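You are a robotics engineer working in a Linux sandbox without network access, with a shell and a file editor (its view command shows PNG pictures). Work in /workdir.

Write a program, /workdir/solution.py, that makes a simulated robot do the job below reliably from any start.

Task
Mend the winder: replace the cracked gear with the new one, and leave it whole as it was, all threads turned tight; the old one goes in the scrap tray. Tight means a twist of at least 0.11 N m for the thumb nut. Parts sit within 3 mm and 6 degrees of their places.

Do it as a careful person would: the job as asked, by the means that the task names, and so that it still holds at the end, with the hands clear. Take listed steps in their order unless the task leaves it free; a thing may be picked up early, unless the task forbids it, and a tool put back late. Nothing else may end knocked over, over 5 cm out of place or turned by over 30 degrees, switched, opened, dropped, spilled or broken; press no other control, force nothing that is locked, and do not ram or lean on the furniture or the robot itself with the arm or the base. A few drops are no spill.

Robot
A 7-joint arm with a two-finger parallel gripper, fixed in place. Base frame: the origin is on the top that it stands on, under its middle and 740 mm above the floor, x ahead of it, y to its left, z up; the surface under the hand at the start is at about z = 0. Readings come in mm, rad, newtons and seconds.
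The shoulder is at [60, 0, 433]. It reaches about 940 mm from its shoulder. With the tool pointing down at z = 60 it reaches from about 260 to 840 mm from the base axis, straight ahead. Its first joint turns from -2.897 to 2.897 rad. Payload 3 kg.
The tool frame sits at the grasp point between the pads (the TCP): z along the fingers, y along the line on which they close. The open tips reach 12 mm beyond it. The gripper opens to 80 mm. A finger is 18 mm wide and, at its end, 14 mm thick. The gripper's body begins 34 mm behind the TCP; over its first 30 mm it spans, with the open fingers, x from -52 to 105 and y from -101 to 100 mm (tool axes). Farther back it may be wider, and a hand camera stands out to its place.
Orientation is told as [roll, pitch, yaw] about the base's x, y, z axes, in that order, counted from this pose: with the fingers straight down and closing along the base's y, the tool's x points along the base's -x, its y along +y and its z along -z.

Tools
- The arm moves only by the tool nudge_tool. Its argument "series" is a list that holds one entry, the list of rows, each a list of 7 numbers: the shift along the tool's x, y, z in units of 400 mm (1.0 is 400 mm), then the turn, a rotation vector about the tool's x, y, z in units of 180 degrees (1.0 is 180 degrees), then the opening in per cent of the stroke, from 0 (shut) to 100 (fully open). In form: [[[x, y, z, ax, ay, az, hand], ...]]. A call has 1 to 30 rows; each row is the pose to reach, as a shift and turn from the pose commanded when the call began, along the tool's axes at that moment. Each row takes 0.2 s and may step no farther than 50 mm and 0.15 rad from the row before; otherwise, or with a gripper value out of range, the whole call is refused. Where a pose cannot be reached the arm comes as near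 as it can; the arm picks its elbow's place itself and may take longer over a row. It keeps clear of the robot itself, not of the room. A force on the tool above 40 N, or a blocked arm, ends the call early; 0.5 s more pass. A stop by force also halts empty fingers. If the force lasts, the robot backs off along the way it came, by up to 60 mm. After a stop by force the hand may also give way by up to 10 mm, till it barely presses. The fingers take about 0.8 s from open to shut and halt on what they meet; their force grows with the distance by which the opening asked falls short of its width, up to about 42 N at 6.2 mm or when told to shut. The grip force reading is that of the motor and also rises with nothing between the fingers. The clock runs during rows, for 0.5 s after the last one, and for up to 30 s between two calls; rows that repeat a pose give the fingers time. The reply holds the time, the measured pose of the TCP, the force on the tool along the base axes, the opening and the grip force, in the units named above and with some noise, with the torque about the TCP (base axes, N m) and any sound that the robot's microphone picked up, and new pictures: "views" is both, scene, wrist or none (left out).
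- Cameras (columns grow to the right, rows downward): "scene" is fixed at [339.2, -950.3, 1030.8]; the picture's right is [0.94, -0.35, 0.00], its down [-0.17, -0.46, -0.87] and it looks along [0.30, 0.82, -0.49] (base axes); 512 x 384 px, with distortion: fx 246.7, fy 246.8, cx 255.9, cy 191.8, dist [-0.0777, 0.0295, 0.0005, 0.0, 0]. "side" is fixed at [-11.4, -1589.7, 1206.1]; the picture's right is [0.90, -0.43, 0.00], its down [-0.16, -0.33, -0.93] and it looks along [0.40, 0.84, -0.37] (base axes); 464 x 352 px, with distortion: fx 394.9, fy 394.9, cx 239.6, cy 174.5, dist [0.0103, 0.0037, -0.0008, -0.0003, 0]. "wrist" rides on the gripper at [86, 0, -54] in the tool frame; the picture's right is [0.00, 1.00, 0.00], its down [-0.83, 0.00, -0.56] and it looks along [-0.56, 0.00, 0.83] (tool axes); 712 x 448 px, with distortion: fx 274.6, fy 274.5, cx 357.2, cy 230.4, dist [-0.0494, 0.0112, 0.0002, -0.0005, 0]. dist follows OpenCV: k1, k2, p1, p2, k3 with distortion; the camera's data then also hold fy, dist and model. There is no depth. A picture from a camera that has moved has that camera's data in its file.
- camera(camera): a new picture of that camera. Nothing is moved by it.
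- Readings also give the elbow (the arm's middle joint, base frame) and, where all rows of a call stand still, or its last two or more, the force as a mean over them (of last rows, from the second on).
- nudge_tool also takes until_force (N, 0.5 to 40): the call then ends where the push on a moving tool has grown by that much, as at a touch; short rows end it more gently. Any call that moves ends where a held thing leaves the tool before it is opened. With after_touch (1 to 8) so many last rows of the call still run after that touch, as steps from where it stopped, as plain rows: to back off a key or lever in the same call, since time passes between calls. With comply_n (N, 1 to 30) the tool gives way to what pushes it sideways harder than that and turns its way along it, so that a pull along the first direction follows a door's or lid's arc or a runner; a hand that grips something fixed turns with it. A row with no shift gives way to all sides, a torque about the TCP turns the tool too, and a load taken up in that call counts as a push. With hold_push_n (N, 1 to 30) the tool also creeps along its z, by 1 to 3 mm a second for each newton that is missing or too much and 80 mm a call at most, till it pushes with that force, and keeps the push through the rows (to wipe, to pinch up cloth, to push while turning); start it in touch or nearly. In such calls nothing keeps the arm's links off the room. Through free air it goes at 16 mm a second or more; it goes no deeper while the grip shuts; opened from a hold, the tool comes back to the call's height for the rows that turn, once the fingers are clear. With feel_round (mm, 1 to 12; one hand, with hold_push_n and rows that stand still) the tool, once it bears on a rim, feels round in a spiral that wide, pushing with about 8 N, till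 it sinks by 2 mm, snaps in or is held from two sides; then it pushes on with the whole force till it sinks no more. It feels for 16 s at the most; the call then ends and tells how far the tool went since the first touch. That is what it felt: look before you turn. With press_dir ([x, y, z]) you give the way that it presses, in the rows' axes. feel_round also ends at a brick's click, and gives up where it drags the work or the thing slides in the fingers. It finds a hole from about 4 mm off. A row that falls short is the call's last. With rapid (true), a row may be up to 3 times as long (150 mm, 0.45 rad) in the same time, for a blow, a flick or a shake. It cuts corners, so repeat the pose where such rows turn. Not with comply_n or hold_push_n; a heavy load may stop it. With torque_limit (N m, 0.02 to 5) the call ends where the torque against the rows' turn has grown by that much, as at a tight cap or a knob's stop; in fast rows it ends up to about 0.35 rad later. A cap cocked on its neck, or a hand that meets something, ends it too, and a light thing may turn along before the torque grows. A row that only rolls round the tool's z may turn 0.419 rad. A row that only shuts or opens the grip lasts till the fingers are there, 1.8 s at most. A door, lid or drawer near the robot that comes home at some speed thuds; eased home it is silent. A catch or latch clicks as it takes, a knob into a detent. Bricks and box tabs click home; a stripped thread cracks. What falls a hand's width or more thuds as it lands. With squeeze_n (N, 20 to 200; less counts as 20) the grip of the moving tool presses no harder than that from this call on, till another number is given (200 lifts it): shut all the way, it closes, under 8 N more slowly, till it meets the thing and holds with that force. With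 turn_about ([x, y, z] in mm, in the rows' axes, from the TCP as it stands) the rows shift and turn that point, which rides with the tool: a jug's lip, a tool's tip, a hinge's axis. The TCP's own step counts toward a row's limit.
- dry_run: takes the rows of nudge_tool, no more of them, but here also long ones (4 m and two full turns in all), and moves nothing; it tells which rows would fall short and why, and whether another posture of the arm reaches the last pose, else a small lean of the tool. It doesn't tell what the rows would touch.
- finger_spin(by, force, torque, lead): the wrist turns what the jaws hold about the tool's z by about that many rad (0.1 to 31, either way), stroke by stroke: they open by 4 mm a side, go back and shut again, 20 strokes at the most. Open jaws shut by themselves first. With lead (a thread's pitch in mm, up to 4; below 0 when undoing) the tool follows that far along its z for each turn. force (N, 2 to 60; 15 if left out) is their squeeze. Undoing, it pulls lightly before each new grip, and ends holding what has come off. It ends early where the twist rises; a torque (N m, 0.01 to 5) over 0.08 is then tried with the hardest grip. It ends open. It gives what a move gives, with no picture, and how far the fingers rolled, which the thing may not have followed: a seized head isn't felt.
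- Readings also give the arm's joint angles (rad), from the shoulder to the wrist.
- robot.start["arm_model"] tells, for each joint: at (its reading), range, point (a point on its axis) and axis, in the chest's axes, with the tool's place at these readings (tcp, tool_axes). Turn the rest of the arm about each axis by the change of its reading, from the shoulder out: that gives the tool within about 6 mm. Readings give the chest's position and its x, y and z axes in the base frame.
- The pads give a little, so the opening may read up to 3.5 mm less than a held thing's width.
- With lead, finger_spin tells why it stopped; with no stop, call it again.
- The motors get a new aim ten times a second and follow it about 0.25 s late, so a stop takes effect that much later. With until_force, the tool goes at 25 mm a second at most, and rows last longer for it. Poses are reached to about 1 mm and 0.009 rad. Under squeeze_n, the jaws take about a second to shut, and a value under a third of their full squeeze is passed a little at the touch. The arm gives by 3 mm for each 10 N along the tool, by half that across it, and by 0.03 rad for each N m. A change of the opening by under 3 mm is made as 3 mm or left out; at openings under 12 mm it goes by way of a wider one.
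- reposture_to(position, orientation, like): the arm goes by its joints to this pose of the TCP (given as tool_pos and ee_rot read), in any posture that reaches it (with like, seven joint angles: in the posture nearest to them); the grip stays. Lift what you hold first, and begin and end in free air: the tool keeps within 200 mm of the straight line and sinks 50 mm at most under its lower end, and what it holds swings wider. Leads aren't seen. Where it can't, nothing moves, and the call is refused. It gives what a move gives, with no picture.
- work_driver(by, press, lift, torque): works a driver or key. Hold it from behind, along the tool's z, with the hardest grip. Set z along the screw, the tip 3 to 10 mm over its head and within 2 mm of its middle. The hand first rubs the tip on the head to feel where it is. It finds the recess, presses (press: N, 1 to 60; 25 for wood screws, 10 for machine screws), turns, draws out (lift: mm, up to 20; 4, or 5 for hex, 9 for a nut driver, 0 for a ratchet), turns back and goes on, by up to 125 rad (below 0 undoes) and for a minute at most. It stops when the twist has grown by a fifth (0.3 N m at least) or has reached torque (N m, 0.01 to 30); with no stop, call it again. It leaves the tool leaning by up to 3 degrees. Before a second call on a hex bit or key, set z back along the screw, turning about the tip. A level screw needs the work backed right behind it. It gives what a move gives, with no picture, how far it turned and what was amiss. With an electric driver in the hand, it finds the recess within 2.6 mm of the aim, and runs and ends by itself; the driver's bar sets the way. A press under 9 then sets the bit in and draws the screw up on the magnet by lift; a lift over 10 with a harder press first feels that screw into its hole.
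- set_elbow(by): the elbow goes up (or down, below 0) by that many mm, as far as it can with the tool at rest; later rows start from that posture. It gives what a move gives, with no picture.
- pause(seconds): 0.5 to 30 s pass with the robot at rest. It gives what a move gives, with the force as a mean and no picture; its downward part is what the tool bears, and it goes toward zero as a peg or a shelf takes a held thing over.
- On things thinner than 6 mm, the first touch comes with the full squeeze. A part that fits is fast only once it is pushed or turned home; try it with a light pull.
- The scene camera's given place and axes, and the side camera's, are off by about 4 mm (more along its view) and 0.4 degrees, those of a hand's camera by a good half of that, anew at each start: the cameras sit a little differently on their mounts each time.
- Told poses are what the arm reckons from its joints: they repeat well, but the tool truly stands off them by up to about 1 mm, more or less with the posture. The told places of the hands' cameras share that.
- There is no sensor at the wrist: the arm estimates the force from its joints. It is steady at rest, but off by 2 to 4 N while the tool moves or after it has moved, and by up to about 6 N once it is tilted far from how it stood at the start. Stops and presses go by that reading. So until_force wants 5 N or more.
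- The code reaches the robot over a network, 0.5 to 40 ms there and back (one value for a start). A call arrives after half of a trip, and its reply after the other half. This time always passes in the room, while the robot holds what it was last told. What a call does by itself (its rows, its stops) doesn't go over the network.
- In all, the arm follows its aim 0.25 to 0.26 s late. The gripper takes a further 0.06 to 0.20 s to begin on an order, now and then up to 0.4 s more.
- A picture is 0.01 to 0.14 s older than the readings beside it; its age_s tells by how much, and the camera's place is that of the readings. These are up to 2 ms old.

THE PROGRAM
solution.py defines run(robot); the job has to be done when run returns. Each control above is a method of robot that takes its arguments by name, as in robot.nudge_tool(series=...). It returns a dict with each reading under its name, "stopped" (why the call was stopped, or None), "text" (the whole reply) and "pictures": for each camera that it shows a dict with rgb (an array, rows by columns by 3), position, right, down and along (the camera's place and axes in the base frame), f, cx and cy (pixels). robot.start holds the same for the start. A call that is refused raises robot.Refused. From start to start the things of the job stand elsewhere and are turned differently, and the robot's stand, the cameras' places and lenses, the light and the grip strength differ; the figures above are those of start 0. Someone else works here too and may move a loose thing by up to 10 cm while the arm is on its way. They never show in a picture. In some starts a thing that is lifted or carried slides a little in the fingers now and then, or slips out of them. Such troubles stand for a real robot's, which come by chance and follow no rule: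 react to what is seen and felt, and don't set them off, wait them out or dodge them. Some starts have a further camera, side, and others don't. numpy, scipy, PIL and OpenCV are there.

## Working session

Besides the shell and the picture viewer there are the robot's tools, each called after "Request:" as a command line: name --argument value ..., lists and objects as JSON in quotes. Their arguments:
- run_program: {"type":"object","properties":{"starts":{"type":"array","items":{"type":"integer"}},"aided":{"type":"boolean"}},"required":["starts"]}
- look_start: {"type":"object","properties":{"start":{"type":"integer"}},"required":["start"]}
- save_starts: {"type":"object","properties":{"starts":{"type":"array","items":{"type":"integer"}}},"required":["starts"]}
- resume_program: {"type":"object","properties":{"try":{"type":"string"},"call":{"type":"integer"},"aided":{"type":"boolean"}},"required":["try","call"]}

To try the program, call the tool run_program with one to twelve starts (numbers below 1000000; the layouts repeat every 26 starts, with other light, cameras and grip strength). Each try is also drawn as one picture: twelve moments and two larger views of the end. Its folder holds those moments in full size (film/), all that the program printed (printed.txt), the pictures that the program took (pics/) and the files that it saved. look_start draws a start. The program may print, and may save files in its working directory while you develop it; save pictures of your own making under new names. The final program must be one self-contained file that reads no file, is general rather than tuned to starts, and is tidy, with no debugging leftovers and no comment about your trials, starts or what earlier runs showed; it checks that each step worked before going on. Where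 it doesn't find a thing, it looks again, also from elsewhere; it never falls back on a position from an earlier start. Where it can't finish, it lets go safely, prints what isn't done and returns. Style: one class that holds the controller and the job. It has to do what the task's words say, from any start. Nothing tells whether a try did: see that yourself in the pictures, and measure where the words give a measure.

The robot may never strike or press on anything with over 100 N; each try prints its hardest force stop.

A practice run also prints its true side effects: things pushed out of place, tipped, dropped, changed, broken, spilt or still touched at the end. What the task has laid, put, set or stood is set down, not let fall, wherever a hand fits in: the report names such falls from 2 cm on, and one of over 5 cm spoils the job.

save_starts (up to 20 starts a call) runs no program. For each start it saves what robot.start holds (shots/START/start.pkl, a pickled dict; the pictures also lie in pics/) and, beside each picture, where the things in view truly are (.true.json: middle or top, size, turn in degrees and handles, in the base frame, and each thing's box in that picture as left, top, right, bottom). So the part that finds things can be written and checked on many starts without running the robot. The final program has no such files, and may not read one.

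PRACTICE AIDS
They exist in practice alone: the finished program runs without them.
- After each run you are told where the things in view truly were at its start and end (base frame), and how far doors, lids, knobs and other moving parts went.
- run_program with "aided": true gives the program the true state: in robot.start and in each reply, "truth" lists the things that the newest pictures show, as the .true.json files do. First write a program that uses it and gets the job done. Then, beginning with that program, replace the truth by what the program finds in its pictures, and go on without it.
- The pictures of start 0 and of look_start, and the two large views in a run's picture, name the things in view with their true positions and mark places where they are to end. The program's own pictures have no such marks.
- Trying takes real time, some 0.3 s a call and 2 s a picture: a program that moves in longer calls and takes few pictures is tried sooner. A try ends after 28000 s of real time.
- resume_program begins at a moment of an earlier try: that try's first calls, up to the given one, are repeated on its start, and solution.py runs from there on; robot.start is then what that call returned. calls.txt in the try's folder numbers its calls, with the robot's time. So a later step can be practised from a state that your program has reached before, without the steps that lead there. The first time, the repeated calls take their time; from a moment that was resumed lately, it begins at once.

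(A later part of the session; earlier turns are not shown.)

```bash
cd /workdir; sed -n 1,470p src/d_job.py
```

```text
class WinderMender:
    """Drives the arm, keeps track of the things on the table and does the job."""

    def __init__(self, robot):
        self.robot = robot
        self.mount = np.eye(4)
        self.light = table_colour(robot.start['pictures']['wrist']['rgb'])
        self.opening = 80.0
        self.held = None
        self.held_width = None
        self.in_hand = None
        self.lost = None
        self.stuck = False
        self.blocked = []
        self.things = known_things()
        self.seats = {}
        self.heading = None
        self.table = np.zeros(MAP_POINTS.shape[:2], bool)
        self.clutter = np.zeros(MAP_POINTS.shape[:2], np.float32)
        self.take_reading(robot.start)

    # Moving

    def take_reading(self, reply):
        self.reply = reply
        self.tool = pose(reply['tool_pos'], Rotation.from_euler('xyz', reply['ee_rot']).as_matrix() @ DOWN)
        if self.held:
            self.things[self.held].pose = self.tool @ self.in_hand
            if reply['finger_gap'] < 0.45 * self.held_width:
                self.lost, self.held = self.held, None
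                raise Trouble(f'the {self.lost} slipped out of the fingers')
            if reply['finger_gap'] < self.held_width - 7:
                self.held_width = reply['finger_gap']
                raise Trouble(f'the {self.held} has slid in the fingers')

    def row(self, offset=np.eye(4)):
        """A row for a pose that is given in the tool's frame."""
        spin = Rotation.from_matrix(offset[:3, :3]).as_rotvec()
        return [float(value) for value in (*offset[:3, 3] / 400, *spin / np.pi, self.opening / 0.8)]

    def send(self, rows, **options):
        """Runs rows and tells whether they were stopped."""
        self.take_reading(self.robot.nudge_tool(series=[rows], **options))
        return bool(self.reply['stopped'])

    def follow(self, poses, **options):
        """Goes through poses and tells whether it was stopped or fell short on the way."""
        for first in range(0, len(poses), 20):
            back, leg = np.linalg.inv(self.tool), poses[first:first + 20]
            if self.send([self.row(back @ target) for target in leg], **options):
                return True
            distance, angle = apart(self.tool, leg[-1])
            if distance > 10 or angle > 0.06:
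                return True
        return False

    def move(self, target, step=30, **options):
        """Goes straight to a pose and tells whether it was stopped on the way."""
        distance, angle = apart(self.tool, target)
        count = int(max(distance / step, angle / 0.13)) + 1
        spin = Rotation.from_matrix(target[:3, :3] @ self.tool[:3, :3].T).as_rotvec()
        return self.follow([pose(self.tool[:3, 3] + share * (target[:3, 3] - self.tool[:3, 3]),
                                 turn(share * spin) @ self.tool[:3, :3])
                            for share in np.arange(1, count + 1) / count], **options)

    def rise(self, height, step=20, **options):
        return self.move(raised(self.tool, height), step, **options)

    def route(self, target):
        """A way to a pose round the robot and over all that stands between, bowed to keep low and over bare table."""
        heights, room, underside = self.relief(), self.room(), self.underside()
        start, end = to_polar(self.tool), to_polar(target)
        scale = np.array([1, (start[0] + end[0]) / 2, 1, 100, 100, 100])
        chord = (end - start) * scale
        shares = np.linspace(0, 1, int(np.linalg.norm(chord) / 7) + 2)
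        along, routes = shares * np.linalg.norm(np.delete(chord, 2)), []
        for bow in (0, -0.1, 0.1, -0.2, 0.2, -0.35, 0.35):
            aside = np.array([chord[1], -chord[0], 0, 0, 0, 0]) * bow
            path = start + (np.outer(shares, chord) + np.outer(np.sin(np.pi * shares), aside)) / scale
            poses = [from_polar(point) for point in path]
            least = path[:, 2] + [lack_of_height(heights, tool, underside) for tool in poses]
            kept = [0, -1] if self.held else slice(None)
            least[kept] = np.maximum(least, path[:, 2])[kept]
            path[:, 2] = (least - 1.2 * np.maximum(np.abs(along[:, None] - along) - 15, 0)).max(1)
            cost = 0.02 * np.maximum(path[:, 0] - max(start[0], end[0], 680), 0)
            cost += [0.02 * cramp(from_polar(point)) for point in path]
            if self.held:
                cost += 0.03 * np.maximum(70 - read_map(room, np.array(poses)[:, :3, 3]), 0)
            path = np.vstack([start, path])
            routes.append((np.linalg.norm(np.diff(path, axis=0) * scale, axis=1) @ (1 + cost), path))
        return min(routes, key=itemgetter(0))[1]

    def travel(self, target):
        path = paced(self.route(target), 18 if self.held else 35)
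        self.stuck = True
        for leg in np.array_split(path, int(np.ptp(path[:, 1]) / 0.8) + 1):
            if self.follow([from_polar(point) for point in leg]):
                raise Trouble('the arm did not get through')
            self.raise_elbow()
        if self.move(target, 15, until_force=12):
            raise Trouble('the arm did not get there')
        self.stuck = False

    def free_arm(self):
        """Takes the arm back to an easy posture; by its joints, if its wrist or shoulder has turned over."""
        bearing = float(bearing_of(self.tool[:3, 3]))
        if np.abs(self.reply['joint angles'])[[2, 4]].max() > 1.2:
            self.rise(max(SURVEY_HEIGHT - self.tool[2, 3], 0))
            self.take_reading(self.robot.reposture_to(position=point_at(450, bearing, SURVEY_HEIGHT).tolist(),
                                                      orientation=[0, 0, bearing], like=[bearing, 0, 0, 2.2, 0, 1, 0]))
        self.travel(self.clear_of_all(hand_pose(point_at(450, bearing, 150), bearing)))

    def raise_elbow(self):
        """The elbow drifts aside as the arm swings round; this brings it back over the arm."""
        aside = turn([0, 0, -bearing_of(self.tool[:3, 3])])[1] @ (self.reply['elbow'] - point_at(0, 0, 0))
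        if abs(aside) > 55 and not cramp(self.tool):
            self.take_reading(self.robot.set_elbow(by=100))

    def grip(self, opening):
        self.opening = opening
        self.send([self.row()] * 2)

    def can_reach(self, *targets):
        if not all(map(is_over_table, targets)):
            return False
        ends = [to_polar(target) for target in (self.tool, *targets)]
        path = np.concatenate([np.linspace(start, end, 6)[1:] for start, end in zip(ends, ends[1:])])
        rows = np.array([self.row(np.linalg.inv(self.tool) @ from_polar(point)) for point in path])
        for before, spin in zip(rows[:, 3:6], rows[1:, 3:6]):
            if np.linalg.norm(spin - before) > 1:  # Past half a turn: keep on the same way round.
                spin *= 1 - 2 / np.linalg.norm(spin)
        return not self.robot.dry_run(series=[rows.tolist()]).get('would fall short')

    # The map

    def placed(self, *left_out):
        return [thing for name, thing in self.things.items() if thing.pose is not None and name not in left_out]

    def relief(self, *left_out):
        """The heights of all that stands on the table, widened by a margin."""
        heights = height_map(self.placed(self.held, *left_out) + [STAND])
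        return widened(np.maximum(heights, self.clutter), 8)

    def room(self, *left_out):
        """For each place on the table, how far it is to the next thing or edge."""
        return distance_to(~self.table | (height_map(self.placed(self.held, *left_out) + [STAND]) > 0))

    def underside(self):
        """The low points of the hand and its load, in the tool's frame."""
        points = [hand_points(self.reply['finger_gap'])]
        if self.held:
            corners = corners_of(Record(shape=self.things[self.held].shape, pose=np.eye(4)))
            points += [apply(self.in_hand, corners * [share, share, 1]) for share in (0.3, 0.65, 1)]
        return np.concatenate(points)

    def clear_of_all(self, tool):
        """A pose of the hand, moved out and up till the arm has room."""
        tool = eased(tool)
        return raised(tool, max(lack_of_height(self.relief(), tool, self.underside()), 0))

    def chart_table(self, views):
        """Marks the table's free top; what else stands on it counts as tall if it is broad, but not over the winder."""
        seen, free = np.zeros_like(self.table), np.zeros_like(self.table)
        for view in views:
            pixels = project(view, MAP_POINTS)
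            plain = sample((~hidden(view, self.placed() + [STAND])).astype(np.float32), pixels, 0) > 0.99
            free |= plain & (sample(likeness(view, STUFF['table']), pixels, 0) > 0.35)
            seen |= plain
        to_known = distance_to(height_map(self.placed('leaflet') + [STAND]) > 0)
        free = cv2.medianBlur((free | (to_known == 0) | ~seen & (to_known < 80)).astype(np.uint8), 5)
        labels = cv2.connectedComponents(free)[1]
        self.table = labels == read_map(labels, self.things['winder'].pose[:3, 3])
        span = cv2.fillConvexPoly(np.zeros_like(free), cv2.convexHull(cv2.findNonZero(self.table.astype(np.uint8))), 1)
        depth = distance_to(self.table | ~seen) * span
        walls = np.minimum(5 * widened(depth, 90), 280) * (widened(depth, 16) > 0)
        funnel = 2.5 * np.maximum(distance_to(height_map([self.things['winder']]) > 0) - 40, 0)
        self.clutter = np.minimum(walls, funnel)

    def find_leaflet(self, views):
        """The broadest thing on the chart is likely the leaflet; its true shape leaves the arm more room."""
        leaflet, broad = self.things['leaflet'], distance_to(self.clutter < 100)
        views = views + [self.overview(MAP_POINTS[np.unravel_index(broad.argmax(), broad.shape)])]
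        results = [fit(views, leaflet.shape, peak.pose, self.placed(), ROUGH, WIDE)
                   for view in views
                   for peak in sweep(view, leaflet_marks(), view.camera[:3, 3], 600, np.arange(120) * np.pi / 60)
                   if not read_map(self.table, apply(peak.pose, [(x, -70, 0) for x in (-150, 0, 150)])).any()]
        results = [result for result in results if result.match >= FOUND and result.found > 180]
        if results:
            leaflet.pose = max(results, key=lambda result: result.match * result.found).pose
        self.chart_table(views)

    # Seeing

    def look(self):
        self.send([self.row()], views='wrist')
        fingers = Record(shape=finger_shape(self.reply['finger_gap']), pose=self.tool)
        return make_view(self.reply['pictures']['wrist'], self.mount, self.light, [fingers, STAND])

    def look_from(self, tool):
        self.travel(self.clear_of_all(tool))
        return self.look()

    def overview(self, point, height=SURVEY_HEIGHT):
        """Looks steeply down on a point."""
        radius, bearing = np.clip(radius_of(point) + 20, 300, 680), np.clip(bearing_of(point), -1.7, 1.7)
        lean = np.interp(radius, (300, 680), (-0.55, -0.15))
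        return self.look_from(hand_pose(point_at(radius, bearing, height), bearing, lean))

    def overviews(self):
        """Views of the whole table, the nearest first."""
        points = [point_at(radius, bearing, 0) for radius, count in ((330, 4), (640, 5))
                  for bearing in np.linspace(-1.35, 1.35, count)]
        while points:
            nearest = np.argmin([np.linalg.norm(point[:2] - self.tool[:2, 3]) for point in points])
            yield self.overview(points.pop(nearest))

    def measure(self, name, views, spread=None, guess=None):
        """Fits a thing to pictures, from a guess and from the poses that are easily taken for it."""
        thing, others = self.things[name], self.placed(name)
        guess = thing.pose if guess is None else guess
        guesses, spread = [guess], spread or (RESTING if tilt_of(guess) < 0.03 or self.has_fallen(name) else LOOSE)
        if name == 'crank' and name != self.held and self.on_axle(name, guess):
            seat = upright(self.seats[name][:3, 3], yaw_of(guess))
            guesses, spread = [seat @ tipped(angle) for angle in (0.07, 0.25, 0.43, 0.6)], LOOSE
        elif name == 'bobbin' and tilt_of(guess) < 0.2:
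            spread = (*spread[:5], 1e-4)
        elif name.endswith('gear'):
            blank = blank_shape(thing.shape[0].stuff)
            guesses.append(fit(views, blank, guess, others, (*spread[:3], 0.004, 0.004, 1e-4), WIDE[:4]).pose)
        if name in RIPPLE:
            guesses += [each @ upright((0, 0, 0), RIPPLE[name] / 2) for each in guesses]
        results = [fit(views, thing.shape, start, others, spread) for start in guesses]
        if best_of(results).match < 0.72:
            guesses = guess, best_of(results).pose
            results += [fit(views, thing.shape, start, others, spread, WIDE) for start in guesses]
        return max(results, key=lambda result: result.match + 0.03 * (result is results[0]))

    def on_axle(self, name, place):
        if name not in self.seats:
            return False
        offset = (place - self.seats[name])[:3, 3]
        return np.linalg.norm(offset[:2]) < 5 and offset[2] > -4

    def square_up(self, view):
        """The new gear's teeth tell its yaw but for whole teeth; the square on its hub tells those."""
        gear = self.things['new gear']
        around = self.placed('new gear') + [Record(shape=gear.shape[:2], pose=gear.pose)]
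        square = [solid('steel', gear.shape[2].points), gear.shape[3]]
        poses = [gear.pose @ upright((0, 0, 0), teeth * np.pi / 20) for teeth in range(-5, 5)]
        spread = (0.3, 0.3, 0.3, 0.001, 0.001, 0.001)
        gear.pose = max(poses, key=lambda guess: fit([view], square, guess, around, spread, (2, 2)).match)

    def seek(self, name, view, middle, radius):
        """Searches a picture for a thing that stands on the table."""
        thing = self.things[name]
        turns = {'tray': 48, 'crank': 36, 'winder': 72, 'nut': 2}.get(name, 1)
        yaws = np.arange(turns) * 2 * np.pi / thing.symmetry / turns
        return best_of(self.measure(name, [view], RESTING, peak.pose)
                       for peak in sweep(view, top_view(thing.shape), middle, radius, yaws))

    def locate(self, name):
        """Measures a thing where it was last, or else searches for it; tells whether it was still there."""
        result = self.measure(name, [self.look()])
        if result.match < FOUND:
            self.search(name)
            return False
        self.things[name].pose = result.pose
        return True

    def search(self, name):
        """Looks for a thing round its last place, then farther out, then all over the table."""
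        place = self.things[name].pose[:3, 3]
        self.rise(max(180 - self.tool[2, 3], 0))
        if self.examine(name, place, 130) or self.examine(name, place, 260):
            return
        for view in self.overviews():
            glimpse = self.seek(name, view, view.camera[:3, 3], 450)
            if glimpse.match > 0.6 * FOUND and self.examine(name, glimpse.pose[:3, 3], 80):
                return
        raise Trouble(f'the {name} was not found')

    def examine(self, name, middle, radius):
        """Looks at a place from three sides and tells whether a thing lies there, whichever way up."""
        thing, across = self.things[name], turn([0, 0, bearing_of(middle)]) @ [0, 100, 0]
        views = [self.overview(middle + side * across, 120 + radius * 0.8) for side in (-1, 1, 0)]
        if name == 'tray':
            results = [self.seek(name, view, middle, radius) for view in views]
        else:
            guesses = rummage(views, thing.shape, self.placed(name), self.table, middle, radius)
            if np.linalg.norm((self.seats[name][:3, 3] - middle)[:2]) < radius:
                guesses.append(upright(self.seats[name][:3, 3], yaw_of(thing.pose)))
            results = [self.measure(name, views, FALLEN, guess) for guess in guesses]
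        results = [result for result in results if result.match >= FOUND and lowest_of(thing.shape, result.pose) > -5]
        if not results:
            return False
        thing.pose = max(results, key=lambda result: result.match * result.found).pose
        if name == 'nut':
            self.examine_nut()
        if tilt_of(thing.pose) < 0.12 and abs(thing.pose[2, 3]) < 3:
            thing.pose = upright([*thing.pose[:2, 3], 0], yaw_of(thing.pose))
        return True

    def examine_nut(self):
        """The nut looks much the same whichever way up; close pictures tell on which of its faces it rests."""
        nut, others, centred = self.things['nut'], self.placed('nut'), pose([0, 0, -9], turn([0, 0, np.pi / 8]))
        middle = apply(nut.pose, [0, 0, 9])
        bearing = bearing_of(middle)
        views = [self.overview(middle + turn([0, 0, bearing]) @ [0, side, 0], middle[2] + 70) for side in (-70, 70, 0)]
        hovers = [self.clear_of_all(hand_pose(middle + [0, 0, 55], bearing + swing))
                  for swing in (0, 1, -1, 0.5, -0.5, 1.5, 2)]
        views += [self.look_from(tool) for tool in sorted(hovers, key=itemgetter((2, 3)))[:2]]
        ground, rests = read_map(height_map(others), middle), []
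        for tilt, yaw in ((0, 0), (np.pi, 0), *product((0.93, np.pi / 2), np.arange(12) * np.pi / 6)):
            guess = upright(middle, yaw) @ pose(axes=turn([tilt, 0, 0])) @ centred
            rest = self.measure('nut', views, LOOSE if 0 < tilt < np.pi else LEVEL, guess).pose
            results = [fit([view], nut.shape, rest, others, (1, 1, 1, 0.002, 0.002, 0.05), (4, 2, 2)) for view in views]
            gap = min(abs(lowest_of(nut.shape, rest) - ground), 3)
            rests.append((sum(result.match ** 3 * result.found for result in results) * (1 - 0.07 * gap), rest))
        nut.pose = self.measure('nut', views, LOOSE, max(rests, key=itemgetter(0))[1]).pose

    def measure_load(self):
        """Measures how the held part sits in the fingers."""
        name, view = self.held, self.look()
        thing = self.things[name]
        results = (self.measure(name, [view], LOOSE, raised(thing.pose, -slide)) for slide in (0, 12, 24))
        result = next((result for result in results if result.match >= FOUND), None)
        if result is None:
            raise Trouble(f'the {name} does not sit well in the fingers')
        thing.pose = result.pose
        if name == 'new gear':
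            self.square_up(view)
        self.in_hand = np.linalg.inv(self.tool) @ thing.pose
        return view

    def survey(self):
        """Looks over the table from above till the winder, the new gear and the tray are plainly seen."""
        self.grip(80)
        self.rise(max(SURVEY_HEIGHT - self.tool[2, 3], 0))
        results, views = dict.fromkeys(('winder', 'new gear', 'tray'), best_of([])), []
        for view in self.overviews():
            fresh = [view]
            for name in [name for name in results if results[name].match < FOUND]:
                glimpse = best_of(self.seek(name, each, each.camera[:3, 3], 550) for each in fresh)
                if glimpse.match > 0.6 * FOUND:
                    fresh.append(self.overview(glimpse.pose[:3, 3]))
                    results[name] = best_of([results[name], self.seek(name, fresh[-1], glimpse.pose[:3, 3], 120)])
            views += fresh
            if all(result.match >= FOUND for result in results.values()):
                break
        for name, result in results.items():
            if result.match < 0.7 * FOUND:
                raise Trouble(f'the {name} was not found')
            self.things[name].pose = result.pose
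        self.chart_table(views)
        self.find_leaflet(views)

    def study_winder(self):
        """Measures the winder, and with it the camera's true place on the hand, from several sides."""
        winder = self.things['winder']
        winder.pose = upright([*winder.pose[:2, 3], 0], yaw_of(winder.pose))
        above = apply(winder.pose, [-35, 0, 180])
        self.heading = min(yaw_of(winder.pose) + np.array([0, np.pi]),
                           key=lambda heading: abs(to_polar(hand_pose(above, heading))[5] - 0.3))
        views = [self.look_from(hand_pose(above, self.heading + swing, lean))
                 for swing, lean in ((0, -0.45), (-0.8, 0), (0, 0.1), (0.8, 0))]
        result = fit(views, winder.shape, winder.pose, self.placed('winder'), (6, 6, 0.01, 1e-4, 1e-4, 0.1),
                     (12, 8, 4, 2, 2), self.mount)
        if result.match < FOUND:
            raise Trouble('the winder could not be measured')
        self.mount, winder.pose = result.mount, None
        self.things['plate'].pose = self.things['guide'].pose = result.pose
        for name in FITTED:
            self.things[name].pose = result.pose @ at_rest(name, self.things[name].seat)
        for name, thing in self.things.items():
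            if hasattr(thing, 'seat'):
                self.seats[name] = upright(apply(result.pose, thing.seat), yaw_of(result.pose))

    # Taking and putting

    def grasps(self, name, goals, *left_out):
        """Poses of the hand at a part and at one of its goals, each pair with its cost, the easiest first."""
        thing, heights, plans = self.things[name], self.relief(name, *left_out), []
        others, itself = height_map(self.placed(name, *left_out)), widened(height_map([thing]), 4)
        points, choices = hand_points(thing.gape - 4), thing.usual
        if self.has_fallen(name):
            slopes = np.abs(thing.slanted[:, :, 1] @ thing.pose[2])
            choices = thing.slanted[slopes < slopes.min() + 0.25]
        for hold in choices:
            grasp = thing.pose @ hold
            if grasp[2, 2] < -0.5 and apply(goals[0] @ hold, HAND_UNDERSIDE)[:, 2].min() > 0:
                cost, end = min(((effort(heights, goal @ hold, points), goal @ hold) for goal in goals),
                                key=itemgetter(0))
                cost -= min(clearance(others, grasp, points), clearance(itself, grasp, HAND_UNDERSIDE), 0)
                cost += sum(10 for distance, angle in (apart(grasp, other) for other in self.blocked)
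                            if distance < 15 and angle < 0.4)
                plans.append((cost + effort(heights, grasp, points), grasp, end))
        return sorted(plans, key=itemgetter(0))

    def least_effort(self, name, goals, *left_out):
        return min((plan[0] for plan in self.grasps(name, goals, *left_out)), default=np.inf)

    def effort_from(self, name, place, goals):
        """The least effort of bringing a part to one of its goals, if it lay at another place."""
        thing = self.things[name]
        actual, thing.pose = thing.pose, place
        cost, thing.pose = self.least_effort(name, goals), actual
        return cost

    def plan_grasp(self, name, goals):
        """The easiest pose of the hand at a part from which it can also be brought to one of its goals."""
        for _, grasp, end in self.grasps(name, goals)[:25]:
            if self.can_reach(backed(grasp, 60), grasp, raised(grasp, 60), raised(end, 60), end):
                return grasp
        raise Trouble(f'the {name} is out of reach')

    def hover(self, name):
        """How far the hand stands back from a grasp, to see the part with the fingers well clear of it."""
        thing = self.things[name]
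        return corners_of(thing)[:, 2].max() - apply(thing.pose, thing.grasp)[2] + 45

    def pick(self, name, goals):
        thing, fallen = self.things[name], self.has_fallen(name)
        if self.held:
            self.put_aside(self.held)
        for _ in range(4):
            if name == 'new gear' and radius_of(thing.pose[:3, 3]) > REACH:
                self.draw_nearer(name)
            grasp, expected = self.plan_grasp(name, goals), thing.pose
            self.grip(thing.gape)
            self.blocked.append(grasp)  # It stays there if the arm is stopped on the way.
            self.travel(backed(grasp, self.hover(name)))
            self.blocked.pop()
            if self.locate(name):
                better = thing.pose @ np.linalg.inv(expected) @ grasp
                if apart(better, grasp)[0] < 8 and self.close_in(name, better):
                    self.take_hold(name)
                    return self.lift_out(name)
            if self.has_fallen(name) != fallen:
                raise Trouble(f'the {name} lies differently')
        raise Trouble(f'the fingers did not get round the {name}')

    def close_in(self, name, grasp):
        """Puts the open fingers round a part and tells whether it is between them."""
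        thing = self.things[name]
        if not self.move(grasp, 4, until_force=8):
            result = self.measure(name, [self.look()])
            shift = apply(result.pose, thing.grasp) - apply(thing.pose, thing.grasp)
            if result.match >= FOUND and np.linalg.norm(shift) < 5:
                thing.pose, miss = result.pose, grasp[:3, 3] + shift - self.tool[:3, 3]
                if np.linalg.norm(miss[:2]) > 0.8:
                    self.move(pose(miss) @ self.tool)
                return True
        self.blocked.append(grasp)
        self.move(backed(grasp, self.hover(name)), 15)
        return False

    def take_hold(self, name):
        thing = self.things[name]
        self.grip(0)
        self.held_width = self.reply['finger_gap']
        if self.held_width < 7 or abs(self.held_width - thing.width) > 4 and not self.has_fallen(name):
            raise Trouble(f'the fingers missed the {name}')
        if name == 'bobbin' and self.on_axle(name, thing.pose):
            self.reckon_pinion()
        self.held, self.in_hand = name, np.linalg.inv(self.tool) @ thing.pose
        self.measure_load()

    def reckon_pinion(self):
        """The bobbin's teeth are hidden; how it is turned on its axle follows from the gear that drives it."""
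        bobbin, yaw = self.things['bobbin'], yaw_of(self.seats['bobbin'])
```

```bash
cd /workdir; sed -n 471,948p src/d_job.py
```

```text
        name = next(name for name in ('cracked gear', 'new gear') if self.is_fitted(name))
        turned = wrap(yaw_of(self.measure(name, [self.look()]).pose) - yaw, 2 * np.pi / GEAR_TEETH)
        bobbin.pose = upright(bobbin.pose[:3, 3], yaw - turned * GEAR_TEETH / PINION_TEETH)

    def lift_out(self, name):
        """Lifts the load straight off its axle, or off the table and out from under the stand."""
        thing, seat = self.things[name], self.seats[name]
        position = thing.pose[:3, 3]
        if self.on_axle(name, thing.pose):
            if tilt_of(thing.pose) > 0.04:
                self.bring(upright([*seat[:2, 3], max(position[2], seat[2, 3] + 2)], yaw_of(thing.pose)), 1.5)
            for _ in range(3):
                if not self.rise(seat[2, 3] + thing.entry + 8 - thing.pose[2, 3], 3, until_force=15):
                    return
            raise Trouble(f'the {name} does not come off')
        self.rise(15, 5)
        away = off_stand(position)
        short = np.linalg.norm(corners_of(thing)[:, :2] - position[:2], axis=1).max() + 20 - np.linalg.norm(away)
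        if short > 0:
            self.move(pose(away / np.linalg.norm(away) * short) @ self.tool, 8)

    def carry(self, goals, height):
        """Brings the load over the easiest of its goals; returns that goal and the view from there."""
        heights, points = self.relief(), hand_points(self.things[self.held].gape - 4)
        for _ in range(3):
            to_tool = np.linalg.inv(self.in_hand)
            ranked = sorted(goals, key=lambda goal: effort(heights, goal @ to_tool, points))
            goal = next((goal for goal in ranked[:12]
                         if self.can_reach(raised(goal @ to_tool, height), goal @ to_tool)), None)
            if goal is None:
                raise Trouble(f'the place for the {self.held} is out of reach')
            self.travel(raised(goal @ to_tool, height))
            view = self.measure_load()
            distance, angle = apart(self.things[self.held].pose, raised(goal, height))
            if distance < 8 and angle < 0.15:
                return goal, view
        raise Trouble(f'the {self.held} keeps shifting in the fingers')

    def bring(self, goal, step=10, **options):
        """Moves the load straight to a pose and tells whether it was stopped on the way."""
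        return self.move(goal @ np.linalg.inv(self.in_hand), step, **options)

    def let_go(self):
        name, self.held = self.held, None
        self.grip(self.held_width + 14)
        self.rise(self.hover(name), 12)

    def set_down(self, goal):
        """Lowers the load, which hangs over its goal, till it stands, and lets go of it."""
        name = self.held
        self.bring(raised(goal, 6), 4, until_force=8)
        self.bring(raised(goal, -4), 1, until_force=6)
        if self.things[name].pose[2, 3] - goal[2, 3] > 8:
            self.blocked.append(goal)
            self.rise(30)
            raise Trouble(f'something is in the way of the {name}')
        self.let_go()
        self.things[name].pose = goal
        if tilt_of(goal) > 0.1:
            self.search(name)
        else:
            self.locate(name)

    def free_places(self, name, rest=np.eye(4)):
        """Poses for a part on a clear patch of the table, near the winder and out of the new gear's way."""
        points, heights = MAP_POINTS[::2, ::2].reshape(-1, 3), self.relief(name)
        to_axle, to_gear, *to_blocked = (np.linalg.norm((points - place[:3, 3])[:, :2], axis=1) for place in (
            self.seats['new gear'], self.things['new gear'].pose, *self.blocked))
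        to_tall, to_edge = (read_map(distance_to(mask), points) for mask in (self.clutter > 40, ~self.table))
        shortfalls = (20 * (74 - read_map(self.room(name), points)), 20 * (150 - to_axle), 20 * (115 - to_tall),
                      8 * (np.abs(radius_of(points) - 490) - 190), 2 * (125 - to_edge),
                      4 * (250 - to_gear) * (name != 'new gear'), *(20 * (80 - distance) for distance in to_blocked))
        costs = to_axle + np.maximum(shortfalls, 0).sum(0)
        hands = {k: hand_pose(points[k] + [0, 0, 18], bearing_of(points[k])) for k in np.argsort(costs)[:2000]}
        spot = points[min(hands, key=lambda k: costs[k] + 20 * max(20 - headroom(heights, hands[k]), 0))]
        corners = corners_of(Record(shape=self.things[name].shape, pose=rest))
        foot = np.append((corners.min(0) + corners.max(0))[:2] / 2, corners[:, 2].min())
        return [upright(spot, yaw) @ pose(-foot) @ rest for yaw in np.arange(16) * np.pi / 8]

    def places_in_tray(self):
        """Poses for the gear on the tray's floor: in its middle, unless the stand overhangs that."""
        tray = self.things['tray'].pose
        spots = [apply(tray, [x, y, TRAY_FLOOR]) for x in (0, -11, 11) for y in (0, -11, 11)]
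        spot = max(spots, key=lambda point: min(np.linalg.norm(off_stand(point)), 85))
        return [upright(spot, yaw) for yaw in np.arange(16) * np.pi / 8]

    def places_on_axle(self, name):
        """Poses for a part on the winder; the held nut's is the one from which a stroke begins."""
        thing, seat = self.things[name], self.seats[name]
        if name == self.held == 'nut':
            return [upright(seat[:3, 3], yaw_of(thing.pose) + self.heading + SWING - heading_of(self.tool))]
        return [seat @ upright((0, 0, 0), 2 * np.pi * k / thing.symmetry) for k in range(thing.symmetry)]

    def has_fallen(self, name):
        """Tells whether a part has tipped over, or has landed on something or close to the winder."""
        place = self.things[name].pose
        if name == self.held or name not in self.seats or self.on_axle(name, place):
            return False
        return tilt_of(place) > 0.3 or place[2, 3] > 9 or self.is_by_winder(name)

    def is_by_winder(self, name):
        x, y = (np.linalg.inv(self.things['plate'].pose) @ self.things[name].pose)[:2, 3]
        return np.hypot(x - np.clip(x, GUIDE[0], 0), y) < 100

    def next_rests(self, name, may_lie=True):
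        """Poses on a clear patch for a fallen part: nearer to upright, or as it lies if that is much easier."""
        thing = self.things[name]
        tilt, up = tilt_of(thing.pose), np.cross(thing.pose[2, :3], [0, 0, 1])
        hinge = max((hold[:3, 1] for hold in thing.slanted), key=up.dot)
        left = max(tilt - np.clip(tilt - thing.steady, 0.9, 1.35), 0)
        goals = self.free_places(name, pose(axes=turn(hinge * left)))
        if may_lie and tilt > 0.3:
            lying = self.free_places(name, pose(axes=thing.pose[:3, :3]))
            if self.least_effort(name, goals) > self.least_effort(name, lying) + 8:
                return sorted(lying, key=lambda place: self.effort_from(name, place, goals))[:7]
        return goals

    def make_room(self, name):
        """Puts the parts round a fallen one aside, the nearest first, while they make it much harder to take."""
        distances = {other: apart(self.things[other].pose, self.things[name].pose)[0]
                     for other in ('nut', 'crank', 'bobbin') if not self.has_fallen(other)}
        near = sorted((other for other in distances if distances[other] < 170), key=distances.get)
        while near and not self.is_fitted('nut'):
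            goals = self.next_rests(name)
            if self.least_effort(name, goals) <= self.least_effort(name, goals, *near) + 10:
                return
            self.put_aside(near.pop(0))

    def stand_up(self, name):
        """Tips a fallen part upright in stages, on a clear patch."""
        self.make_room(name)
        for stage in range(4):
            goals = self.next_rests(name, stage == 0)
            self.pick(name, goals)
            self.set_down(self.carry(goals, 32)[0])
            if not self.has_fallen(name):
                return
        raise Trouble(f'the {name} does not stand up')

    def is_askew(self):
        """Tells whether the load sits too crookedly in the fingers to be fitted."""
        lean, offset = np.pi - tilt_of(self.in_hand), np.linalg.norm(self.in_hand[:2, 3])
        return lean > 0.09 or offset > 2.5 if self.held == 'nut' else lean > 0.65

    def is_fitted(self, name):
        return self.held != name and self.on_axle(name, self.things[name].pose)

    def draw_nearer(self, name):
        """Slides a gear that lies out of reach toward the robot, with the shut fingers pressed on its face."""
        gear = self.things[name]
        for _ in range(4):
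            self.overview(gear.pose[:3, 3], 200)
            self.locate(name)
            centre = gear.pose[:3, 3]
            if radius_of(centre) <= REACH:
                return
            touch, way = self.plan_slide(name)
            self.grip(0)
            self.travel(raised(touch, 45))
            self.locate(name)
            if np.linalg.norm(gear.pose[:3, 3] - centre) > 6:
                continue
            self.move(raised(touch, 6), 8, until_force=8)
            self.move(raised(touch, -6), 0.7, until_force=6)
            start = self.tool
            self.move(pose(way) @ start, 4, hold_push_n=6, press_dir=self.down())
            gear.pose = pose([*(self.tool - start)[:2, 3], 0]) @ gear.pose
            self.rise(60)
        raise Trouble(f'the {name} could not be drawn nearer')

    def plan_slide(self, name):
        """The hand's pose on the gear's face, and the shortest clear way from there to within reach."""
        centre, room, heights = self.things[name].pose[:3, 3], self.room(name), self.relief()
        bearing, plans = bearing_of(centre), []
        for angle in bearing + np.pi + np.linspace(-1.2, 1.2, 25):
            direction = np.array([np.cos(angle), np.sin(angle), 0])
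            steps = np.arange(10, 260, 5)[:, None] * direction
            steps = steps[:np.argmax(np.append(radius_of(centre + steps) < REACH - 14, True)) + 1]
            tight = max(72 - read_map(room, centre + steps).min(), 0)
            for swing, (lean, out) in product((0, -0.5, 0.5, -1, 1), ((0.2, 44), (0.35, 44), (0.5, 44), (0.6, 52))):
                touch = hand_pose(centre + out * direction + [0, 0, 24 + 8 * lean], bearing + swing, lean)
                worst = max(effort(heights, pose(step) @ touch, HAND_UNDERSIDE) for step in (np.zeros(3), *steps[::-6]))
                plans.append((len(steps) + 5 * (tight + worst), touch, steps[-1]))
        for _, touch, way in sorted(plans, key=itemgetter(0))[:60]:
            if self.can_reach(raised(touch, 45), raised(touch, -6)):
                return touch, way
        raise Trouble(f'the {name} is out of reach')

    # Fitting parts

    def align(self, name):
        """Brings the load to just over its axle and returns the pose in which it is to sit."""
        thing = self.things[name]
        goal, view = self.carry(self.places_on_axle(name), thing.entry + 8)
        if self.is_askew():
            raise Trouble(f'the {name} has shifted in the fingers')
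        if name == 'crank':
            gear = self.things['new gear']
            gear.pose = self.measure('new gear', [view]).pose
            goal = goal @ upright((0, 0, 0), wrap(yaw_of(gear.pose) - yaw_of(goal), np.pi / 2))
        self.bring(raised(goal, thing.entry + 3))
        return goal

    def down(self):
        """The way straight down, in the tool's axes."""
        return [float(share) for share in -self.tool[2, :3]]

    def feel_in(self, name, goal, attempt):
        """Works a part past what it rests on: the end of its axle, the gear's teeth or the corners of its hub."""
        height, yaw = self.things[name].pose[2, 3], yaw_of(self.things[name].pose)
        if name == 'crank':
            self.rise(5)
            self.bring(upright([*goal[:2, 3], height + 5], yaw_of(goal)) @ pose(turn([0, 0, 2.1 * attempt])[0]))
        elif name == 'bobbin' and height - goal[2, 3] < 15:
            self.rise(5)
            self.bring(upright([*goal[:2, 3], height + 5], yaw + 2 * np.pi / PINION_TEETH / 3))
        else:
            self.send([self.row()] * 2, hold_push_n=6, press_dir=self.down(), feel_round=3)

    def slide_on(self, name):
        """Lowers the load onto its axle and lets go of it; the crank is not pressed, or it would tip."""
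        thing, goal = self.things[name], self.align(name)
        for attempt in range(4):
            height = thing.pose[2, 3] - goal[2, 3]
            self.rise(-height + (0.3 if name == 'crank' else -1.5), 1.5, until_force=7)
            self.measure_load()
            if self.is_seated(name, 1.5):
                break
            self.feel_in(name, goal, attempt)
        else:
            self.lift_out(name)
            if name == 'crank':
                self.square_up(self.look_from(self.tool @ pose([0, 45, 0])))
            raise Trouble(f'the {name} does not go onto its axle')
        self.let_go()
        self.locate(name)
        if not (tilt_of(thing.pose) < 0.28 if name == 'crank' else self.is_seated(name, 2)):
            raise Trouble(f'the {name} does not sit right')

    def is_seated(self, name, tolerance, tilt=0.1):
        place = self.things[name].pose
        offset = place[:3, 3] - self.seats[name][:3, 3]
        return abs(offset[2]) < tolerance and np.linalg.norm(offset[:2]) < 3.5 and tilt_of(place) < tilt

    # The nut

    def reach_nut(self, side):
        """Puts the open fingers round the nut on its stud, with the camera to one side of the bobbin."""
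        nut, heading = self.things['nut'], self.heading + side * SWING
        self.grip(nut.width + 11)
        self.travel(hand_pose(apply(nut.pose, nut.grasp) + [0, 0, 30], heading))
        self.locate('nut')
        if self.move(hand_pose(apply(nut.pose, nut.grasp), heading), 4, until_force=8):
            raise Trouble('the fingers did not get round the nut')
        self.locate('nut')
        nut.pose = upright(nut.pose[:3, 3], yaw_of(nut.pose))

    def swing_to(self, side):
        """The turn about the tool's axis that takes the hand to one side of the bobbin."""
        return wrap(heading_of(self.tool) - self.heading - side * SWING)

    def rolling(self, angle, step, lead=0.0):
        """Rows that turn the hand about its own axis and leave its aim where it is, but for a thread's lead."""
        count = int(abs(angle) / step) + 1
        return [self.row(upright((0, 0, lead * share / (2 * np.pi)), share))
                for share in angle * np.arange(1, count + 1) / count]

    def regrip_nut(self, side, squeeze=FULL_SQUEEZE):
        """Takes the nut afresh, by the pair of flats that lies nearest to one end of the stroke."""
        nut, angle = self.things['nut'], self.swing_to(0.8 * side)
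        angle += wrap(heading_of(self.tool) - angle - yaw_of(nut.pose) - np.pi / 8, 2 * np.pi / nut.symmetry)
        self.opening = nut.width + 11
        rows = [self.row()] + self.rolling(angle, 0.4) + [self.row(upright((0, 0, 0), angle))]
        self.opening = 0
        self.send(rows + [self.row(upright((0, 0, 0), angle))], squeeze_n=squeeze)
        if abs(self.reply['finger_gap'] - nut.width) > 4:
            raise Trouble('the fingers missed the nut')

    def turn_nut(self, angle, step, **options):
        """Turns the gripped nut along its thread, tighter if angle is positive; tells whether it was stopped."""
        nut, before = self.things['nut'], self.tool
        stopped = self.send(self.rolling(angle, step, PITCH), **options)
        if not self.held:
            turned = yaw_of(np.linalg.inv(before) @ self.tool)
            nut.pose = nut.pose @ upright((0, 0, -PITCH * turned / (2 * np.pi)), -turned)
        return stopped

    def nut_is_free(self):
        """Pulls lightly at the nut; if it stays, the hand goes back."""
        height = self.tool[2, 3]
        self.send([self.row(pose([0, 0, -3.5]))] * 2)
        if self.tool[2, 3] - height > 1.6:
            return True
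        self.send([self.row(pose([0, 0, 3.5]))])
        return False

    def unscrew_nut(self):
        nut = self.things['nut']
        self.reach_nut(-1)
        for _ in range(MOST_STROKES):
            self.regrip_nut(-1)
            self.turn_nut(self.swing_to(1), 0.4)
            if nut.pose[2, 3] - self.seats['nut'][2, 3] > nut.entry / 2 and self.nut_is_free():
                nut.pose = raised(nut.pose, 3)
                self.take_hold('nut')
                return self.lift_out('nut')
        raise Trouble('the nut does not come off')

    def start_nut(self):
        """Sets the held nut on its stud and turns it till the thread has caught."""
        nut, goal = self.things['nut'], self.align('nut')
        for attempt in range(4):
            self.bring(raised(goal, nut.entry - 6), 1, until_force=6)
            if attempt:
                self.feel_in('nut', goal, attempt)
            self.turn_nut(self.swing_to(-1), 0.13, torque_limit=2 * TIGHT)
            if not self.nut_is_free():
                self.held = None
                return
            self.bring(raised(goal, nut.entry + 2))
        raise Trouble('the thread does not catch')

    def measure_nut(self):
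        """Lets go of the nut on its stud, and measures it from beside the bobbin."""
        self.grip(self.things['nut'].width + 11)
        self.send(self.rolling(self.swing_to(1), 0.3))
        self.locate('nut')

    def pull_tight(self):
        """Turns the hand a little farther; the twist is read only roughly, so the nut must also be seen to stay."""
        nut = self.things['nut']
        yaw = yaw_of(nut.pose)
        self.regrip_nut(1, FIRM_SQUEEZE)
        slack = self.reply['ft_torque'][2]
        self.turn_nut(0.17, 0.03)
        twist = self.reply['ft_torque'][2] - slack
        self.measure_nut()
        if twist < TIGHT or abs(wrap(yaw - yaw_of(nut.pose), 2 * np.pi / nut.symmetry)) > 0.06:
            return False
        print(f'The nut holds a twist of {twist:.2f} N m.')
        return True

    def tighten_nut(self):
        """Runs the nut down its stud in a light grip, which would slip before it harmed the thread."""
        self.reach_nut(1)
        for _ in range(MOST_STROKES):
            self.regrip_nut(1, LIGHT_SQUEEZE)
            if self.turn_nut(self.swing_to(-1), 0.2, torque_limit=TIGHT):
                self.measure_nut()
                if self.is_seated('nut', 1.5) and self.pull_tight():
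                    return self.rise(60)
        raise Trouble('the nut does not get tight')

    # The job

    def put_aside(self, name):
        """Sets a part down on a clear patch: upright if the hand can lean that far, or else as it hangs."""
        if name == 'nut' and self.is_fitted(name):
            self.unscrew_nut()
        elif self.held != name:
            goals = self.free_places(name)
            if apart(self.things[name].pose, goals[0])[0] < 20:
                return
            self.pick(name, goals)
        goals = self.free_places(name)
        if tilt_of(DOWN @ self.in_hand[:3, :3]) > 0.7 or not is_over_table(goals[0] @ np.linalg.inv(self.in_hand)):
            goals = self.free_places(name, pose(axes=DOWN @ self.in_hand[:3, :3]))
        self.set_down(self.carry(goals, 32)[0])

    def scrap(self, name):
        if self.held != name:
            self.pick(name, self.places_in_tray())
        goal, view = self.carry(self.places_in_tray(), 32)
        tray, result = self.things['tray'], self.measure('tray', [view], RESTING)
        shift = (result.pose - tray.pose)[:3, 3] * [1, 1, 0]
        if result.match < 0.6 * FOUND or np.linalg.norm(shift) > 15:
            self.search('tray')
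            raise Trouble('the tray was not in its place')
        tray.pose, goal = pose(shift) @ tray.pose, pose(shift) @ goal
        self.bring(raised(goal, 32), until_force=8)
        self.set_down(goal)

    def refit(self, name):
        if self.held != name:
            self.pick(name, self.places_on_axle(name))
        self.slide_on(name)

    def screw_on(self, name):
        if not self.is_fitted(name):
            for other in ('bobbin', 'crank'):
                if not self.is_fitted(other):
                    self.refit(other)
            if self.held != name:
                self.pick(name, self.places_on_axle(name))
            self.start_nut()
        self.tighten_nut()

    def check_tray(self, name):
        """Scraps the old gear anew unless it is seen to lie in the tray."""
        tray, gear = self.things['tray'], self.things[name]
        if not self.held:
            self.overview(tray.pose[:3, 3], 260)
            self.locate(name)
        if self.held or np.abs((np.linalg.inv(tray.pose) @ gear.pose)[:2, 3]).max() > 25:
            self.scrap(name)

    def inspect(self):
        """Checks from two sides that every part of the winder sits in its place."""
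        above = apply(self.things['plate'].pose, [-20, 0, 170])
        views = [self.look_from(hand_pose(above, self.heading + swing)) for swing in (-0.8, 0.8)]
        for name in ('new gear', 'bobbin', 'crank', 'nut'):
            result = self.measure(name, views, LOOSE)
            self.things[name].pose = result.pose
            if result.match < FOUND or not self.is_seated(name, 3, 0.13):
                raise Trouble(f'the {name} is not in its place')

    def steps(self):
        return [('find the things', self.survey), ('measure the winder', self.study_winder),
                ('take the nut off', self.put_aside, 'nut'), ('take the crank off', self.put_aside, 'crank'),
                ('take the bobbin off', self.put_aside, 'bobbin'), ('scrap the old gear', self.scrap, 'cracked gear'),
                ('fit the new gear', self.refit, 'new gear'), ('fit the bobbin', self.refit, 'bobbin'),
                ('fit the crank', self.refit, 'crank'), ('screw the nut on', self.screw_on, 'nut'),
                ('check the tray', self.check_tray, 'cracked gear'), ('check the winder', self.inspect)]

    def attempt(self, step, *arguments):
        """Does a step, again if there is trouble, and tells whether it worked."""
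        for _ in range(ATTEMPTS):
            try:
                self.recover()
                step(*arguments)
                return True
            except (Trouble, self.robot.Refused) as trouble:
                print(f'Trouble: {trouble}.')
        return False

    def recover(self):
        """Sees to the load and a cramped arm, finds a part that has slipped out and stands up what has fallen."""
        if self.held:
            with suppress(Trouble):
                self.measure_load()
        if self.held and self.is_seated(self.held, self.things[self.held].entry, np.pi):
            self.lift_out(self.held)
        if not self.held and not self.opening:  # Empty fingers may have shut on an axle.
            self.grip(self.reply['finger_gap'] + 14)
            self.rise(40, 5, until_force=12)
        if self.stuck:
            self.free_arm()
        if self.held and self.is_askew():
            self.put_aside(self.held)
        if self.lost:
            self.search(self.lost)
            self.lost = None
        for name in self.seats:
            if not self.held and self.has_fallen(name):
                self.stand_up(name)

    def withdraw(self):
        """Sets down what is held, if need be where it is, and takes the hand clear."""
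        with suppress(Trouble, self.robot.Refused):
            if self.held:
                self.put_aside(self.held)
        with suppress(Trouble, self.robot.Refused):
            if self.held:
                self.rise(-self.tool[2, 3], 3, until_force=6)
        self.held = None
        self.grip(min(self.reply['finger_gap'] + 12, 80))
        self.rise(max(250 - self.tool[2, 3], 0))

    def mend(self):
        steps = self.steps()
        while steps and self.attempt(*steps[0][1:]):
            steps.pop(0)
        self.withdraw()
        print('Not done: ' + ', '.join(step[0] for step in steps) + '.' if steps else 'The winder is mended.')


def run(robot):
    WinderMender(robot).mend()
```

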